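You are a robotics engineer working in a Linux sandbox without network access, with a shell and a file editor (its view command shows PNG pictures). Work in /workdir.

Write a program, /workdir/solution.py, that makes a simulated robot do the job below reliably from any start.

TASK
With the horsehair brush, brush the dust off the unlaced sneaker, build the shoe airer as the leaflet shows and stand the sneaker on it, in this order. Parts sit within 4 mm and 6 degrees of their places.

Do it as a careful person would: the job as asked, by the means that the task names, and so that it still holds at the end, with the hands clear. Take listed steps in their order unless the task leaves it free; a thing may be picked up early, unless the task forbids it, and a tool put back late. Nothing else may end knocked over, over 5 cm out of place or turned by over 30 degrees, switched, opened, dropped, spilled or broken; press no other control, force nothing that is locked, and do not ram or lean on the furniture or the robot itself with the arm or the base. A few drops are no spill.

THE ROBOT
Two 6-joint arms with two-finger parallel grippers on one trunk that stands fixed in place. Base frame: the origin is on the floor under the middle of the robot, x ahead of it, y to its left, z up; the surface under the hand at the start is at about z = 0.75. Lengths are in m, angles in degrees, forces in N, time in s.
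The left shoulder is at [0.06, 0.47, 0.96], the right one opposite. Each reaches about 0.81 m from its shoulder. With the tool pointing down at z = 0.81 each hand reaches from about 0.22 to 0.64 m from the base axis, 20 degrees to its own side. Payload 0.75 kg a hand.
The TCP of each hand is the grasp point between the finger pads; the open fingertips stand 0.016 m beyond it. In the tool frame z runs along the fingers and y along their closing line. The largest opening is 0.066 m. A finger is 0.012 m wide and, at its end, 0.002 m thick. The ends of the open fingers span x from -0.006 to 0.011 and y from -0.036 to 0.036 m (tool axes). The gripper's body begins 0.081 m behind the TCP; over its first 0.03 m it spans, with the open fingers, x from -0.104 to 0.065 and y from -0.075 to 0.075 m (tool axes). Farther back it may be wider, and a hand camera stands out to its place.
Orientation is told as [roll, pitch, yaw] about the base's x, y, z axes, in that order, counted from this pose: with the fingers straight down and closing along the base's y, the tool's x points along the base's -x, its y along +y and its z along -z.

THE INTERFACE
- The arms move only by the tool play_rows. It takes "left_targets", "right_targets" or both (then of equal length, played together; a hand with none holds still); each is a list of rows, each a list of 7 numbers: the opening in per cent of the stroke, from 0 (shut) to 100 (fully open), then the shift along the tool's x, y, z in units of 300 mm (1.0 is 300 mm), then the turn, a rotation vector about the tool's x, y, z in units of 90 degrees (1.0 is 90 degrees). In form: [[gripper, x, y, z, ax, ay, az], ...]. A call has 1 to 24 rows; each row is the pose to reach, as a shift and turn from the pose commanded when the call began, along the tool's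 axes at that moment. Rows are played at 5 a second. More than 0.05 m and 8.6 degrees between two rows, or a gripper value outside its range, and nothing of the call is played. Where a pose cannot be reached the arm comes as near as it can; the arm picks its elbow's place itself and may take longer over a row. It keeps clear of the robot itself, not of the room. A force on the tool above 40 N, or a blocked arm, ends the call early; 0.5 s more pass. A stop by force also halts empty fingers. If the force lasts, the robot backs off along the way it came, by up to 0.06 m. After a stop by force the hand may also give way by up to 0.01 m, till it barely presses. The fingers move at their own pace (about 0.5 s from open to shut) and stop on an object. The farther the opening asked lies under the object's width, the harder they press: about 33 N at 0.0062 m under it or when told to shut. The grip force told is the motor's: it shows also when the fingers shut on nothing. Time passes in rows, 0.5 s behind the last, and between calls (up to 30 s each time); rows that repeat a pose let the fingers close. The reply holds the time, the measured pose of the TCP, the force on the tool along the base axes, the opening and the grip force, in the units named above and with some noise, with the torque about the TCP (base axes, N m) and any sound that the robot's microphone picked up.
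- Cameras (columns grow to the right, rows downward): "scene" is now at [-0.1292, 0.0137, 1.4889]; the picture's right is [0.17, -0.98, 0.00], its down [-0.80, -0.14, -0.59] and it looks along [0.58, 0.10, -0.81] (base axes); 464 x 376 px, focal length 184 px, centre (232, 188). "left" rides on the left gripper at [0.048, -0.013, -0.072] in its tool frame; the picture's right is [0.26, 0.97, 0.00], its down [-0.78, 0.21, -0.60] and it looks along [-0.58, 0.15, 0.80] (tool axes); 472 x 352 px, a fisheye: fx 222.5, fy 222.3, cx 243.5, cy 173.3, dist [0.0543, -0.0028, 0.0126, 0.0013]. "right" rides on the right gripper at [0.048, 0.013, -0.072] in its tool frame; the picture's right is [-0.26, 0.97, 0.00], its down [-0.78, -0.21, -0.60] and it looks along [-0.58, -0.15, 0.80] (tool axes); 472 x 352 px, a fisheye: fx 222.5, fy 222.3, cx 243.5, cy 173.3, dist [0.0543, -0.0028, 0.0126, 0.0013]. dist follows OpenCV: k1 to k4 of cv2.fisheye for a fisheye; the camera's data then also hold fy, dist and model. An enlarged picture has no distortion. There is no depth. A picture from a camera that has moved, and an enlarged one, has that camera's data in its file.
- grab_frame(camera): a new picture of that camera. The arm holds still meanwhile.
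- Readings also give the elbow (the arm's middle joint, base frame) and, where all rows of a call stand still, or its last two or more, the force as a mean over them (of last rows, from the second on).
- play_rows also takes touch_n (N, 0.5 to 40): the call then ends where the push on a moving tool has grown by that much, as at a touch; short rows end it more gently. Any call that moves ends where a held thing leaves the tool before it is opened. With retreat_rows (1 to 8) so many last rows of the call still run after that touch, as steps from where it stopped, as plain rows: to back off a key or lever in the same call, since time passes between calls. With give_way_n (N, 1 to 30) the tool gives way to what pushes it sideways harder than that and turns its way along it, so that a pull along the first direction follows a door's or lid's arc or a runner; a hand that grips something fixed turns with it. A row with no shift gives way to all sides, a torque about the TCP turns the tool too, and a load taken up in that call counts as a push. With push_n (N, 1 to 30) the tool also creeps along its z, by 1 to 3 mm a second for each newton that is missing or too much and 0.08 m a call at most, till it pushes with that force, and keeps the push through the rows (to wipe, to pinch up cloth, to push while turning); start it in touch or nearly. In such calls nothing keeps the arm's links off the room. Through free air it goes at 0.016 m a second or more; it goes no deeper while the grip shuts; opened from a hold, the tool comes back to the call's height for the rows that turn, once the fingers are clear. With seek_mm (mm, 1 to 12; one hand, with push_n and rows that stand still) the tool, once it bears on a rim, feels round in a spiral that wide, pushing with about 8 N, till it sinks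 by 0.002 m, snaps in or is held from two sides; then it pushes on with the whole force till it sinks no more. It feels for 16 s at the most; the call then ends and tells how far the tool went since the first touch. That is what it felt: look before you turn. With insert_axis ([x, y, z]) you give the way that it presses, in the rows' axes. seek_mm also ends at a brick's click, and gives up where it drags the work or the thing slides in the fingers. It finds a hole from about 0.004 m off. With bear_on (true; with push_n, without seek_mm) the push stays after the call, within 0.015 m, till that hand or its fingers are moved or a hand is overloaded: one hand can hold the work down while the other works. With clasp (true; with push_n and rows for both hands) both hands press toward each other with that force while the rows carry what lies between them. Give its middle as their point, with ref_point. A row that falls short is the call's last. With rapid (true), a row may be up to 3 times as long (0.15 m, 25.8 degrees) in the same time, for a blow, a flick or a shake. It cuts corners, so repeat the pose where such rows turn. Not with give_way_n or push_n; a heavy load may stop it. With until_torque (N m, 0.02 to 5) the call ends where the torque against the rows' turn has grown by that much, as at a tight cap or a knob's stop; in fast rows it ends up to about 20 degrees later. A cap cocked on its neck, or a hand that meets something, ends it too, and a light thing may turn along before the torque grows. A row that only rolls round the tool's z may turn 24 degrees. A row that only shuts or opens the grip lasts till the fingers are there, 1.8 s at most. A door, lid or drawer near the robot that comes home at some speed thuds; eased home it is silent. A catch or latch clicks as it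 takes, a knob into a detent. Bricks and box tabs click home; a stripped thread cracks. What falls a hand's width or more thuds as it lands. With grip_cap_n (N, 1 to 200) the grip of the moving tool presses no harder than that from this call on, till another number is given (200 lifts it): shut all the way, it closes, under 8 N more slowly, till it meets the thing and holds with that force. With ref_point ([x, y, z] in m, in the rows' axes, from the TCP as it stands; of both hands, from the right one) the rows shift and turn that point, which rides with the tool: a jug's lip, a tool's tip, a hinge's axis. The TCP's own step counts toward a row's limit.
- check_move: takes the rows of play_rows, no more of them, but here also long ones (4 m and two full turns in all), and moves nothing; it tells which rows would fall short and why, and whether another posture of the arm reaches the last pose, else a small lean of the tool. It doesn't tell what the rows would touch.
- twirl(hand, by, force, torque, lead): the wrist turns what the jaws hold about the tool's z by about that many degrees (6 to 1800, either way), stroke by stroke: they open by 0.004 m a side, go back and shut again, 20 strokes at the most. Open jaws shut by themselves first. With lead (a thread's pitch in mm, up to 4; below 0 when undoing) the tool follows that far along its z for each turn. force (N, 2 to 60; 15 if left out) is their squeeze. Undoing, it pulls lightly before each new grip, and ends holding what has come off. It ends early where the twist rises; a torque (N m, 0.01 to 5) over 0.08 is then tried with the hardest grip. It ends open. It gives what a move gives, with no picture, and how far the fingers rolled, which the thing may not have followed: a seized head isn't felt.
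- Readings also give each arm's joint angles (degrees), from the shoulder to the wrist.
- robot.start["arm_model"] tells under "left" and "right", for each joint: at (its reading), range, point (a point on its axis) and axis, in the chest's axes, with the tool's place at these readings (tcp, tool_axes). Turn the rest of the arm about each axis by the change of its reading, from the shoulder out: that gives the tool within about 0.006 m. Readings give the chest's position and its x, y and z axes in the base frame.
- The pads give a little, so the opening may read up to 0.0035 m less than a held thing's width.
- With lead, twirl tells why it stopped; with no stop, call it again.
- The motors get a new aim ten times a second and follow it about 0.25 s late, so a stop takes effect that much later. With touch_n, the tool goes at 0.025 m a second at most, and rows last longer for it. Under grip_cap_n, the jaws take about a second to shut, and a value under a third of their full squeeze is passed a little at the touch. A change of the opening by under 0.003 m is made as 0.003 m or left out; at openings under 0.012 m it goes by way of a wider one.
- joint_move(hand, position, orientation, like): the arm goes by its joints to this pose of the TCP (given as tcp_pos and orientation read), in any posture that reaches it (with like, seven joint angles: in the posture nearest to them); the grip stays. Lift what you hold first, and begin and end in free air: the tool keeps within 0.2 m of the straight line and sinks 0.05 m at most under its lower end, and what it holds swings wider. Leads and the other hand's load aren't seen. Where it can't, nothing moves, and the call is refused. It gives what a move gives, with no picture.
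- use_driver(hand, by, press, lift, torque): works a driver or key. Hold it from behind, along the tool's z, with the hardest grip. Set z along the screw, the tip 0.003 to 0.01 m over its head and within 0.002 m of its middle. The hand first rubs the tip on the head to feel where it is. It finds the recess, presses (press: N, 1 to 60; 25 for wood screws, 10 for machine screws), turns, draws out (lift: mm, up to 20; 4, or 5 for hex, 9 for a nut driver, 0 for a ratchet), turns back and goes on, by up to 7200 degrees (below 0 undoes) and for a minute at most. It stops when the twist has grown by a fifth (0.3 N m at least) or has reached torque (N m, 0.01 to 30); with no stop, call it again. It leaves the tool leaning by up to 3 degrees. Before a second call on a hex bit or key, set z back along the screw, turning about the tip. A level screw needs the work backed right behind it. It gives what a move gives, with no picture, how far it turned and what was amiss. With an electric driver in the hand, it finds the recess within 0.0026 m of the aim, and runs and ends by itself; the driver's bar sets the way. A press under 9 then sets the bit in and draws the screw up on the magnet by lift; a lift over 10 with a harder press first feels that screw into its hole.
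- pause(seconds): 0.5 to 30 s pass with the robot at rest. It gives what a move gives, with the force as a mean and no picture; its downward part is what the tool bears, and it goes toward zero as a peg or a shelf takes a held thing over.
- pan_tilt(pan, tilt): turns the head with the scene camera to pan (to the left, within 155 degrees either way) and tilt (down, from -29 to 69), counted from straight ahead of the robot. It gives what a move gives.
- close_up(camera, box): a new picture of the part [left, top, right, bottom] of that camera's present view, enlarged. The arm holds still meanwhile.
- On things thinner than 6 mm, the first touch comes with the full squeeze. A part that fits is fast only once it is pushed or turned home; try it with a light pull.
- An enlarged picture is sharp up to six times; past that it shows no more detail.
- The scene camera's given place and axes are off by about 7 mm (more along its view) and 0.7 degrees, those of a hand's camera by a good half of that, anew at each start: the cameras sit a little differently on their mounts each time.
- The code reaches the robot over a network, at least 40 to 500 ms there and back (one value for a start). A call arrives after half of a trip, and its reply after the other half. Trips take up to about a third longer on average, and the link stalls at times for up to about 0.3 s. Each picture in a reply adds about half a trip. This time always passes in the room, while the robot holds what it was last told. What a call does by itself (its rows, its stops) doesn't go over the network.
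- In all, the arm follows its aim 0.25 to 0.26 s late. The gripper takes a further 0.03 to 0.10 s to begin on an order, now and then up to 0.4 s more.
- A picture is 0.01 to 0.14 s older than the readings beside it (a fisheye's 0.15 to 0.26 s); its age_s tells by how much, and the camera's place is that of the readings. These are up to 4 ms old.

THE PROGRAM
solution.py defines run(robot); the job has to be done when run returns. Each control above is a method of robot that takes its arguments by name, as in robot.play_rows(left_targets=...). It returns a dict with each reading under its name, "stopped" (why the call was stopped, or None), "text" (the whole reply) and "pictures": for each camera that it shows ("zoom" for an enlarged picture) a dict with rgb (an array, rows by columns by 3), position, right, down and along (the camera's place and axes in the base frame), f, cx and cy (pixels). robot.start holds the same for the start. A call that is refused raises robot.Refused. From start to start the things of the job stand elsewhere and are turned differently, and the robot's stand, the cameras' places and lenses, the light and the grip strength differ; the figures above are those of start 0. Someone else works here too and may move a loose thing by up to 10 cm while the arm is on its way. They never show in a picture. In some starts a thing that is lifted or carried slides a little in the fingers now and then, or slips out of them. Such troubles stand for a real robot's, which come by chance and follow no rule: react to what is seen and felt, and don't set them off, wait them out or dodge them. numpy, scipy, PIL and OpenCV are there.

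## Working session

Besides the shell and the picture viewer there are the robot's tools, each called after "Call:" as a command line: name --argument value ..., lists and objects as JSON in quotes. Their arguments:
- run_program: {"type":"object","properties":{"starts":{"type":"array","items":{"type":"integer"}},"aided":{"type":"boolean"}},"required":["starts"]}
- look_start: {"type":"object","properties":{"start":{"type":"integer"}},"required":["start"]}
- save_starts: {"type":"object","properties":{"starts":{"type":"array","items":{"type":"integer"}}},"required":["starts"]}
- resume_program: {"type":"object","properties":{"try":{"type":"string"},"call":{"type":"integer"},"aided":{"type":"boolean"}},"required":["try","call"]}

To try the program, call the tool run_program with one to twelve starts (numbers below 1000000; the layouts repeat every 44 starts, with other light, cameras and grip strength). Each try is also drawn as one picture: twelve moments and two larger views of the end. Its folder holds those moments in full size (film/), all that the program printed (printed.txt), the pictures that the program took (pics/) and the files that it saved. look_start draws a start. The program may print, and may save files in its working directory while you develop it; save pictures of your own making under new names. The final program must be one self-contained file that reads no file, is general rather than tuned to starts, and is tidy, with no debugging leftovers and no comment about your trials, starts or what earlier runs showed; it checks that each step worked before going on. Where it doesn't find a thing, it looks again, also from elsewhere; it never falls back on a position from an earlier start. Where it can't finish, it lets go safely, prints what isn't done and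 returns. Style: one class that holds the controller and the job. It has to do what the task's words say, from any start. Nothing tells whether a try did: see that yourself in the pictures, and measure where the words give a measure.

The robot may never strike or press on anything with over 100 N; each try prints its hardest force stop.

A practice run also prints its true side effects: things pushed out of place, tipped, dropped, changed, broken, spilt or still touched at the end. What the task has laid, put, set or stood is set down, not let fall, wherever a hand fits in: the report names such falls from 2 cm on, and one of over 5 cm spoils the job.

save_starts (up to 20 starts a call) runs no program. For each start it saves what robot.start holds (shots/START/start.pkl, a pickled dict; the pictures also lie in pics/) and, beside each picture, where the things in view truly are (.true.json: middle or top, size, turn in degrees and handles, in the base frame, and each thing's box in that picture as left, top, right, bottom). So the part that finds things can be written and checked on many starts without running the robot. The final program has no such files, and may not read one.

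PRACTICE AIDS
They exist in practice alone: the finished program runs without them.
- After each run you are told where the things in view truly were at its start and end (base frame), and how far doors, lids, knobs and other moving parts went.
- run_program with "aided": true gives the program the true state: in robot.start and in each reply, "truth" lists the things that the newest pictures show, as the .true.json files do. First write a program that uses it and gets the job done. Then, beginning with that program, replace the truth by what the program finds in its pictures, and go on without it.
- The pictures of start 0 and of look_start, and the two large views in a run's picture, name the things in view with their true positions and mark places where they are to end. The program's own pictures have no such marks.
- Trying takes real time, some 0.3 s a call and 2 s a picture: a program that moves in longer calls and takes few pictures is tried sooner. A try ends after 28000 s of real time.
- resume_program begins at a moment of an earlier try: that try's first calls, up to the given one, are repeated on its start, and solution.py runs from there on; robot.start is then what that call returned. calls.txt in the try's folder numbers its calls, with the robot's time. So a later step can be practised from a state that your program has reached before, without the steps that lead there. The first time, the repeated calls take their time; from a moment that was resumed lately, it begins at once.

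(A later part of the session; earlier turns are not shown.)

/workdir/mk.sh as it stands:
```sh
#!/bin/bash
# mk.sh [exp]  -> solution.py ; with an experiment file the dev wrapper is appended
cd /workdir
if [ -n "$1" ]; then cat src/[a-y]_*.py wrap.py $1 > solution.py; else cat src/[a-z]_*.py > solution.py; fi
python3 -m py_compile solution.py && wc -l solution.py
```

Call:
run_program --starts '[27,20,35,42]' --aided true

```text
start 27: the program ran to its end; ended at 280 s after 186 calls; force stops 0; side effects: none; picture: runs/042_start27/film.png
truly, at the start (base frame, m): horsehair brush middle [0.499, 0.073, 0.771], turned -104.0 degrees; unlaced sneaker middle [0.571, 0.326, 0.814], turned 57.0 degrees; notched airer side middle [0.265, 0.46, 0.794], turned -90.0 degrees; notched airer side middle [0.365, 0.46, 0.794], turned -90.0 degrees; heel stop middle [0.315, -0.2, 0.777], turned -90.0 degrees; airer slat middle [0.315, -0.157, 0.763], turned -90.0 degrees; airer slat middle [0.315, -0.114, 0.763], turned -90.0 degrees; airer slat middle [0.315, -0.071, 0.763], turned -90.0 degrees; airer slat middle [0.315, -0.028, 0.763], turned -90.0 degrees; airer slat middle [0.315, 0.015, 0.763], turned -90.0 degrees; airer foot middle [0.315, 0.185, 0.765], turned -90.0 degrees; airer parts board middle [0.315, 0.185, 0.759], turned -90.0 degrees; shoe stacker middle [0.591, -0.095, 0.824], turned -92.0 degrees; laced sneaker middle [0.582, -0.093, 0.805], turned 6.0 degrees
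truly, at the end (base frame, m): horsehair brush middle [0.499, 0.073, 0.771], turned -104.0 degrees; unlaced sneaker middle [0.571, 0.326, 0.814], turned 57.0 degrees; notched airer side middle [0.257, 0.184, 0.798], turned -90.0 degrees; notched airer side middle [0.374, 0.184, 0.798], turned -90.0 degrees; heel stop middle [0.313, 0.293, 0.816], turned -90.0 degrees; airer slat middle [0.315, -0.157, 0.763], turned -90.0 degrees; airer slat middle [0.315, -0.114, 0.763], turned -90.0 degrees; airer slat middle [0.315, -0.071, 0.763], turned -90.0 degrees; airer slat middle [0.315, -0.028, 0.763], turned -90.0 degrees; airer slat middle [0.315, 0.015, 0.763], turned -90.0 degrees; small spray bottle trigger middle [0.475, -0.415, 0.93], turned to -0.0 degrees (shut 0.0, open 20.0); leaflet middle [0.31, -0.44, 0.883], turned -90.0 degrees; small spray bottle middle [0.505, -0.41, 0.862], turned 10.0 degrees; shoe dryer switch middle [0.599, -0.585, 0.845], turned to -8.0 degrees (shut -8.0, open 8.0)
truly, parts that move: small spray bottle trigger turns from 0 (shut) to 20 (open) degrees: -0 at the start, -0 to -0 on the way, -0 at the end; shoe dryer switch turns from -8 (shut) to 8 (open) degrees: -8 at the start, -8 to -8 on the way, -8 at the end
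done 279.5

start 20: the program ran to its end; ended at 258 s after 169 calls; force stops 0; side effects: none; picture: runs/042_start20/film.png
truly, at the start (base frame, m): horsehair brush middle [0.45, -0.084, 0.771], turned -101.0 degrees; unlaced sneaker middle [0.492, 0.133, 0.814], turned -87.0 degrees; notched airer side middle [0.215, 0.31, 0.794], turned -90.0 degrees; notched airer side middle [0.315, 0.31, 0.794], turned -90.0 degrees; heel stop middle [0.265, -0.35, 0.777], turned -90.0 degrees; airer slat middle [0.265, -0.307, 0.763], turned -90.0 degrees; airer slat middle [0.265, -0.264, 0.763], turned -90.0 degrees; airer slat middle [0.265, -0.221, 0.763], turned -90.0 degrees; airer slat middle [0.265, -0.178, 0.763], turned -90.0 degrees; airer slat middle [0.265, -0.135, 0.763], turned -90.0 degrees; shoe stacker middle [0.541, -0.245, 0.824], turned -92.0 degrees; airer foot middle [0.265, 0.035, 0.765], turned -90.0 degrees; airer parts board middle [0.265, 0.035, 0.759], turned -90.0 degrees; laced sneaker middle [0.532, -0.243, 0.805], turned 6.0 degrees; tin lid middle [0.48, -0.435, 0.767], turned -80.0 degrees; small spray bottle trigger middle [0.425, -0.565, 0.93], turned to -0.0 degrees (shut 0.0, open 20.0)
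truly, at the end (base frame, m): horsehair brush middle [0.45, -0.084, 0.771], turned -101.0 degrees; unlaced sneaker middle [0.492, 0.133, 0.814], turned -87.0 degrees; notched airer side middle [0.207, 0.035, 0.798], turned -90.0 degrees; notched airer side middle [0.324, 0.034, 0.798], turned -90.0 degrees; heel stop middle [0.265, 0.144, 0.816], turned -90.0 degrees; airer slat middle [0.265, -0.307, 0.763], turned -90.0 degrees; airer slat middle [0.265, -0.264, 0.763], turned -90.0 degrees; airer slat middle [0.265, -0.221, 0.763], turned -90.0 degrees; airer slat middle [0.265, -0.178, 0.763], turned -90.0 degrees; airer slat middle [0.265, -0.135, 0.763], turned -90.0 degrees; small spray bottle trigger middle [0.425, -0.565, 0.93], turned to -0.0 degrees (shut 0.0, open 20.0); leaflet middle [0.286, -0.591, 0.883], turned -90.0 degrees; small spray bottle middle [0.455, -0.56, 0.862], turned 10.0 degrees; shoe dryer switch middle [0.549, -0.735, 0.845], turned to -8.0 degrees (shut -8.0, open 8.0); tin lid middle [0.48, -0.435, 0.767], turned -80.0 degrees; shoe dryer lid middle [0.712, -0.645, 0.922], turned to -0.0 degrees (shut 0.0, open 97.0)
truly, parts that move: small spray bottle trigger turns from 0 (shut) to 20 (open) degrees: -0 at the start, -0 to -0 on the way, -0 at the end; shoe dryer lid turns from 0 (shut) to 97 (open) degrees: -0 at the start, -0 to -0 on the way, -0 at the end; shoe dryer switch turns from -8 (shut) to 8 (open) degrees: -8 at the start, -8 to -8 on the way, -8 at the end
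done 257.5

start 35: the program ran to its end; ended at 325 s after 159 calls; force stops 0; side effects: none; picture: runs/042_start35/film.png
truly, at the start (base frame, m): horsehair brush middle [0.601, -0.122, 0.771], turned -82.0 degrees; unlaced sneaker middle [0.634, 0.086, 0.814], turned -90.0 degrees; notched airer side middle [0.365, 0.26, 0.794], turned -90.0 degrees; notched airer side middle [0.465, 0.26, 0.794], turned -90.0 degrees; heel stop middle [0.415, -0.4, 0.777], turned -90.0 degrees; airer slat middle [0.415, -0.357, 0.763], turned -90.0 degrees; airer slat middle [0.415, -0.314, 0.763], turned -90.0 degrees; airer slat middle [0.415, -0.271, 0.763], turned -90.0 degrees; airer slat middle [0.415, -0.228, 0.763], turned -90.0 degrees; airer slat middle [0.415, -0.185, 0.763], turned -90.0 degrees; shoe stacker middle [0.691, -0.295, 0.824], turned -92.0 degrees; laced sneaker middle [0.682, -0.293, 0.805], turned 6.0 degrees; airer foot middle [0.415, -0.015, 0.765], turned -90.0 degrees; airer parts board middle [0.415, -0.015, 0.759], turned -90.0 degrees; tin lid middle [0.63, -0.485, 0.767], turned -80.0 degrees; polish tin middle [0.63, -0.485, 0.759], turned -80.0 degrees
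truly, at the end (base frame, m): horsehair brush middle [0.601, -0.122, 0.771], turned -82.0 degrees; unlaced sneaker middle [0.634, 0.086, 0.814], turned -90.0 degrees; notched airer side middle [0.358, -0.016, 0.798], turned -90.0 degrees; notched airer side middle [0.474, -0.016, 0.798], turned -90.0 degrees; heel stop middle [0.415, 0.093, 0.816], turned -90.0 degrees; airer slat middle [0.415, -0.357, 0.763], turned -90.0 degrees; airer slat middle [0.415, -0.314, 0.763], turned -90.0 degrees; airer slat middle [0.415, -0.271, 0.763], turned -90.0 degrees; airer slat middle [0.415, -0.228, 0.763], turned -90.0 degrees; airer slat middle [0.415, -0.185, 0.763], turned -90.0 degrees; leaflet middle [0.41, -0.64, 0.883], turned -90.0 degrees; small spray bottle middle [0.605, -0.61, 0.862], turned 10.0 degrees
truly, parts that move: small spray bottle trigger turns from 0 (shut) to 20 (open) degrees: -0 at the start, -0 to -0 on the way, -0 at the end
done 323.9

start 42: the program ran to its end; ended at 259 s after 159 calls; force stops 0; side effects: none; picture: runs/042_start42/film.png
truly, at the start (base frame, m): horsehair brush middle [0.482, 0.058, 0.771], turned 91.0 degrees; unlaced sneaker middle [0.521, 0.298, 0.814], turned -87.0 degrees; notched airer side middle [0.265, 0.46, 0.794], turned -90.0 degrees; notched airer side middle [0.365, 0.46, 0.794], turned -90.0 degrees; heel stop middle [0.315, -0.2, 0.777], turned -90.0 degrees; airer slat middle [0.315, -0.157, 0.763], turned -90.0 degrees; airer slat middle [0.315, -0.114, 0.763], turned -90.0 degrees; airer slat middle [0.315, -0.071, 0.763], turned -90.0 degrees; airer slat middle [0.315, -0.028, 0.763], turned -90.0 degrees; airer slat middle [0.315, 0.015, 0.763], turned -90.0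 degrees; shoe stacker middle [0.591, -0.095, 0.824], turned -92.0 degrees; airer foot middle [0.315, 0.185, 0.765], turned -90.0 degrees; laced sneaker middle [0.582, -0.093, 0.805], turned 6.0 degrees; airer parts board middle [0.315, 0.185, 0.759], turned -90.0 degrees; tin lid middle [0.53, -0.285, 0.767], turned -80.0 degrees; polish tin middle [0.53, -0.285, 0.759], turned -80.0 degrees
truly, at the end (base frame, m): horsehair brush middle [0.482, 0.058, 0.771], turned 91.0 degrees; unlaced sneaker middle [0.521, 0.298, 0.814], turned -87.0 degrees; notched airer side middle [0.258, 0.185, 0.798], turned -90.0 degrees; notched airer side middle [0.374, 0.184, 0.798], turned -90.0 degrees; heel stop middle [0.313, 0.294, 0.816], turned -90.0 degrees; airer slat middle [0.315, -0.157, 0.763], turned -90.0 degrees; airer slat middle [0.315, -0.114, 0.763], turned -90.0 degrees; airer slat middle [0.315, -0.071, 0.763], turned -90.0 degrees; airer slat middle [0.315, -0.028, 0.763], turned -90.0 degrees; airer slat middle [0.315, 0.015, 0.763], turned -90.0 degrees; small spray bottle trigger middle [0.475, -0.415, 0.93], turned to -0.0 degrees (shut 0.0, open 20.0); leaflet middle [0.31, -0.44, 0.883], turned -90.0 degrees; small spray bottle middle [0.505, -0.41, 0.862], turned 10.0 degrees
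truly, parts that move: small spray bottle trigger turns from 0 (shut) to 20 (open) degrees: -0 at the start, -0 to -0 on the way, -0 at the end; shoe dryer switch turns from -8 (shut) to 8 (open) degrees: -8 at the start, -8 to -8 on the way, -8 at the end
done 259.1
```

```bash
cd /workdir; ./mk.sh; cp solution.py tmp/final_042.py; for k in 27 20 35 42; do echo "=== $k"; awk '/PICK heel stop/{f=1} f' runs/042_start$k/dev.txt | grep 'PICK\|TROUB\|RELEASED\|BAD\|STOP\|picked\|FOUND' | cut -c1-200; done; echo; awk '/PICK heel stop/{f=1} f' runs/042_start27/dev.txt | grep 'm heel' | cut -c1-200 | head -12; grep -n '#' solution.py | grep -v '# ---' | cut -c1-160
```

```text
1954 solution.py
=== 27
#108 PICK heel stop right cost 19.7 grasp [ -2.   0.  40.   0. -20.   0.] lean -30 t=174
#117  picked w=14.1
#135 RELEASED heel stop off [ 0.4  0.6  0.   0.   0.  -0.2] misplaced [0.4 0.9 0. ] TRUE(0 -111 846 y-90 t0) err(1.7 1.1 -0.4) t=217
#135 PICK heel stop left cost 0.8 grasp [ 4.  0. 38.  0.  0.  0.] lean 0 t=217
#144  picked w=14.1
#160 RELEASED heel stop off [-2.5  0.2  0.   0.   0.   0. ] misplaced [2.5 0.2 0. ] TRUE(-2 109 816 y-90 t0) err(-1.8 0.6 -0.8) t=250
#161 PICK heel stop left cost 0.6 grasp [ 4.  0. 38.  0.  0.  0.] lean 0 t=250
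#170  picked w=14.1
#186 RELEASED heel stop off [-2.4 -0.1  0.   0.   0.  -0. ] misplaced [2.4 0.1 0. ] TRUE(-2 109 816 y-90 t0) err(-1.5 0.3 -0.8) t=280
=== 20
#106 PICK heel stop right cost 20.0 grasp [  1.   0.  39.   0. -10.   0.] lean -30 t=169
#115  picked w=14.3
#140  m heel stop BAD 75/125 275/365 s0.63 (260 57 813.1 y-0.5) TRUE(5 22 828 y-91 t0) err(-0.3 -0.2 6.0) tool[0. 0. 0. 0. 0. 0.] [0. 0. 0. 0. 0. 0.] foot[0. 0. 0. 0. 0. 0.] 0.6s
#144 RELEASED heel stop off [ 4.5  0.5  0.   0.   0.  -0.3] misplaced [4.6 0.9 0. ] TRUE(5 22 828 y-90 t0) err(-0.5 0.5 -0.6) t=224
#144 PICK heel stop left cost 1.0 grasp [ 4.  0. 38.  0.  0.  0.] lean 0 t=224
#153  picked w=14.3
#169 RELEASED heel stop off [ 0.6 -0.2  0.   0.   0.  -0.1] misplaced [0.6 0.3 0. ] TRUE(0 109 816 y-90 t0) err(0.2 0.8 -0.8) t=258
=== 35
#107 PICK heel stop right cost 19.1 grasp [ -2.   0.  40.   0. -20.   0.] lean -30 t=220
#116  picked w=14.0
#133 RELEASED heel stop off [0.8 0.5 0.  0.  0.  0.1] misplaced [0.8 0.6 0. ] TRUE(1 22 828 y-90 t0) err(-0.2 -0.1 -0.6) t=275
#133 PICK heel stop left cost 1.5 grasp [  1.   0.  39.   0. -10.   0.] lean 0 t=275
#143  picked w=14.0
#159 RELEASED heel stop off [-0.5 -0.2  0.   0.   0.  -0.1] misplaced [0.5 0.4 0. ] TRUE(-1 109 816 y-90 t0) err(0.4 0.2 -0.8) t=324
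=== 42
#108 PICK heel stop right cost 20.0 grasp [ -2.   0.  40.   0. -20.   0.] lean -30 t=181
#117  picked w=14.1
#134 RELEASED heel stop off [ 1.6  0.4  0.   0.   0.  -0.1] misplaced [1.6 0.5 0. ] TRUE(2 -111 846 y-90 t0) err(-1.8 1.2 -0.4) t=225
#134 PICK heel stop left cost 0.7 grasp [ 4.  0. 38.  0.  0.  0.] lean 0 t=225
#143  picked w=14.1
#159 RELEASED heel stop off [-2.4  0.1  0.   0.   0.   0. ] misplaced [2.4 0.1 0. ] TRUE(-2 109 816 y-90 t0) err(1.0 0.9 -0.8) t=259

#111  m heel stop OK 56/62 s0.94 (319 -193 755.8 y0.2) TRUE(0 -385 777 y-90 t0) err(4.1 -0.2 -0.2) tool[ 0.6  0.9 -1.4 -0.1 -0.1 -0.1] heel stop[-0.2 -0.  -0.2 -0.2  0.  -0.3] 0.1s
#114  m heel stop OK 71/78 s0.95 (320 -193 755.7 y0.3) TRUE(0 -385 777 y-90 t0) err(4.6 -0.3 -0.4) tool[-0.1  0.3 -0.5  0.  -0.   0. ] heel stop[ 0.5 -0.2 -0.2 -0.2 -0.   0.1] 0.1s
#122  m heel stop OK 116/123 312/353 s0.96 (318 84 876.4 y0.6) TRUE(2 -110 897 y-90 t1) err(0.8 0.7 0.4) tool[ 0.3  0.   0.6  0.   0.1 -0.1] [ 0.4 -0.1  0.6 -0.  -0.4 -0.4] foot[-0.   0.1  0.   0.   0
#126  m heel stop OK 113/124 449/512 s0.92 (315 81 843.8 y1.0) TRUE(-2 -112 865 y-90 t0) err(1.5 0.0 -0.2) tool[ 0.2  0.1 -0.  -0.   0.1  0. ] [-0.  -0.   0.3 -0.1 -0.   0. ] foot[ 0. -0.  0.  0.  0. 
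#130  m heel stop OK 121/126 502/555 s0.97 (317 82 825.1 y0.4) TRUE(1 -111 847 y-90 t0) err(1.1 0.5 -1.0) tool[-0.2 -0.2 -0.2 -0.   0.  -0. ] [-0.2 -0.   0.4  0.  -0.1 -0. ] foot[ 0.1  0.   0.   0.   
#135  m heel stop OK 85/88 s0.96 (317 83 824.6 y0.5) TRUE(0 -111 846 y-90 t0) err(1.7 1.1 -0.4)  heel stop[ 0.4  0.6  0.   0.   0.  -0.2] 0.3s
#138  m heel stop OK 74/76 s0.98 (318 83 824.6 y0.3) TRUE(0 -111 846 y-90 t0) err(2.5 1.3 -0.4) tool[ 2.8  1.5  0.  -0.1  0.2  0. ] heel stop[ 0.8  0.2 -0.  -0.  -0.  -0.2] 0.3s
#141  m heel stop OK 80/89 s0.90 (318 83 824.7 y0.5) TRUE(0 -111 846 y-90 t0) err(2.7 0.8 -0.4) tool[ 0.6 -0.  -0.4 -0.   0.   0. ] heel stop[ 0.2 -0.5  0.   0.   0.   0.2] 0.2s
#148  m heel stop OK 171/177 344/413 s0.94 (313 302 836.8 y-0.1) TRUE(-2 108 859 y-90 t0) err(-0.2 1.2 -1.3) tool[ 1.1  1.3 -0.5 -0.1  0.1  0. ] [-0.6  0.2 -0.6 -0.6 -0.8  0.6] foot[-0.3  0.3  0.   0.
#152  m heel stop OK 170/180 340/397 s0.90 (314 303 817.1 y0.9) TRUE(-2 109 840 y-89 t1) err(0.8 1.2 -2.0) tool[ 0.2  0.2 -0.4  0.   0.   0.1] [-0.3  0.1  0.3  0.2 -0.2  0. ] foot[0.1 0.3 0.  0.  0.  
#156  m heel stop OK 160/168 344/382 s0.78 (313 303 793.4 y0.5) TRUE(-2 109 816 y-90 t1) err(-0.0 1.4 -1.6) tool[ 0.4 -0.1 -0.3  0.   0.1  0.1] [ 0.4 -0.  -0.3 -0.1  0.2 -0.1] foot[ 0.2 -0.6  0.   0. 
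#160  m heel stop OK 117/117 s1.00 (311 302 794.3 y0.7) TRUE(-2 109 816 y-90 t0) err(-1.8 0.6 -0.8)  heel stop[-2.5  0.2  0.   0.   0.   0. ] 0.1s
255:# Level cuts through the sneaker from its tread to its collar, as stations from heel to toe.
269:NOTCHES = [(110 - 44 * k, 34.3 + 6.07 * k) for k in range(6)]  # y and floor height on a side, mm
275:# The bars are 15 mm wide; in some lights their rounded edges show a little inside of that.
287:# Room that the hands keep out of, seen from the board: the leaflet and the other shoe care things.
312:HUES = np.float32([[0.5, 3, 1.5], [0.5, -3, 1.5], [0.5, 0, -3]])  # weighs hue over brightness
410:    # A shadow can turn a somewhat brighter ground into a darker one: there only the hue counts.
560:JOINTS = [0, 1, 3, 4, 5, 6]  # the model's third joint is fixed
563:REACH = 0.597  # shoulder to wrist, short of a straight elbow
564:FRICTION = np.array([0.12, 0.72, 0.36, 0.15, 0.22, 0.12]) * DEG  # how far a joint trails its aim
565:SAG = np.array([0, 3.2, 1.0, 0, 0, 0]) * DEG  # per metre of lever
566:# What the readings may be off by: joint offsets, bending per metre of lever, a part that changes
567:# with the posture, and the place of the base.
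825:# Beside the robot's platform there is room only for the thin ends of the fingers.
832:# Held off its middle, it swings round as soon as it slides.
840:# For brushing it is held at the end that works, where a push has no leverage on the grip. Its
841:# other end is on the camera's side.
846:# A search goes by grain and yaws, after a fall also by rests; sharpness is the share of the edges
847:# that a good fit meets. A toppled thing is lifted by one of its rescues, and the other hand has it
848:# upright by one of its takings. play: how it may shift in the fingers. slack: how far from its
849:# place it may end.
884:# The ways into a place, as poses seen from it. A side is hardly shorter than its slot: one end
885:# goes in first and slides up to the slot's end, then the other end comes down.
966:# Offsets of the brush from a patch: before and after a rub, and the farthest, with their points.
973:PATIENCE = 6000  # seconds after which a step that goes wrong isn't tried again
1258:                # Only its few end points tell where a bar is along its length.
1506:        if arm.held in self.slats + [self.heel_stop]:  # a bar may dangle from the fingertips
1539:            # The fingers centre the thing between them; what is off along their faces stays.
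1739:            right.joints = planned  # lest the servo make up for the push
1788:        # The heel stop comes first, for a part of it may pass for a slat.
1893:            if thing is not self.heel_stop or arm.origin.entry[-1][2, 2] > 0.97:  # it topples if left aslant
```

```bash
cd /workdir && cmp solution.py tmp/final_042.py && echo same && python3 -m py_compile solution.py && echo compiled && wc -l solution.py && grep -nE "^class |^def |^import |^from " solution.py && echo '--- suspicious:' && grep -nE "truth|open\(|pickle|imwrite|\.save\(|np\.load|TODO|debug|DEBUG|start [0-9]+" solution.py | head -20; tail -n 15 solution.py
```

```text
same
compiled
1954 solution.py
8:import bisect
9:import contextlib
10:import itertools
11:import math
12:import operator
13:from types import SimpleNamespace as Record
15:import cv2
16:import numpy as np
17:from scipy import ndimage
26:def turn(vector):
31:def turn_of(matrix):
40:def pose(place=(0, 0, 0), axes=None):
48:def shift(x=0.0, y=0.0, z=0.0):
52:def spin(x=0.0, y=0.0, z=0.0):
57:def inverse(a):
61:def apply(a, points):
65:def gap(a, b):
70:def moved(a, step):
74:def nearest_axes(rows):
80:def yaw_of(a):
84:def norm(vectors):
88:def unit(vectors):
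92:def angle_about(axis, a, b):
97:def frame(at=None, parent=None, shape=None, shades=False, **more):
104:def make_thing(name, *shapes, **more):
112:def world(node):
116:def hangs_on(node, other):
120:def attach(node, parent):
126:def spread(shifts, turns):
136:def block(x, y, z):
141:def wedge(low, high):
147:def loft(low, high):
154:def reach_into(planes, points):
159:def make_shape(blocks, colour=None, pitch=8 * MM, glossy=False, swell=0, rough=0):
190:def distance(a, b, enough):
205:def bounds_of(things):
211:def misplaced(thing, goal):
217:def foot_blocks():
225:def side_blocks():
237:def sneaker_shapes():
315:def make_view(picture, camera, own=()):
326:def camera_pose(picture):
330:def project(view, points):
344:def sample(image, pixels):
349:def cast(origin, rays, things):
373:def in_line(eye, a, b):
379:def tones(things, index, normals):
385:def visible_edges(view, things, wanted):
419:def edge_peaks(view, pixels, normals, contrast, vague, span):
441:def linearise(views, things, wanted, free, doubt):
473:def fit(views, things, wanted, free, tries=1):
518:def search(view, things, thing, extent, grain, yaws, count):
573:def reading(reply, name):
577:def make_arm(start, name):
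598:def forward(arm, joints):
610:def error_rates(jacobian):
615:def true_forward(arm, joints):
621:def solve(model, arm, target, joints):
633:def wrist_of(arm, tool):
638:def stretch(arm, tool):
643:def within_reach(arm, tool):
648:def leeway(arm, joints):
652:def plain_joints(arm, target):
670:def joints_for(arm, target):
679:def effort(arm, joints):
687:def drawn_in(arm, target):
694:def path_through(arm, joints, corners, pace):
715:def eased(arm, path):
725:def set_body(arm, joints, width):
734:def set_joints(arm, told, roughly):
747:def tool_rates(arm):
753:def learn(arm, doubt_left):
763:def lead(arm, joints, trail):
773:def rolled(angle, height):
777:def resting(shape, at):
782:def leaning(shape, height, angles):
787:def rolled_back(lean, width):
793:def grasps_along(site, jaws, offsets, tilts=range(-40, 41, 10), leans=((0, np.eye(4)),), flips=(0, 0)):
805:def sideways(middle, beyond, *more):
811:def pinches(side, x, tilts, cost=0):
819:def backed_off(tool, height):
879:def tipped(y, z, angle):
893:def make_place(at, parent, entry=LAY_DOWN, cost=0):
897:def has_hold(arm):
901:def toppled(thing):
905:def loosened(hold):
911:def sits(thing, places, share=1):
917:def upper_at(along, up):
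927:def make_patch(side, along, up):
940:def make_patches():
951:def brush_poses(patch, end):
976:class ShoeCare:
1953:def run(robot):
--- suspicious:
                 'brushing the sneaker': self.brush_sneaker, 'putting the brush back': self.return_brush,
                 'building the airer': self.build_airer, 'standing the sneaker on it': self.stand_sneaker}
        for k, step in enumerate(steps.values()):
            trouble = self.insist(step)
            if trouble:
                for arm in self.arms:
                    with contextlib.suppress(RuntimeError, self.robot.Refused):
                        self.let_go(arm)
                print('Stopped, as %s. Not done: %s.' % (trouble, ', '.join(list(steps)[k:])))
                return
        print('The sneaker is brushed and stands on the airer.')


def run(robot):
    ShoeCare(robot).work()
```

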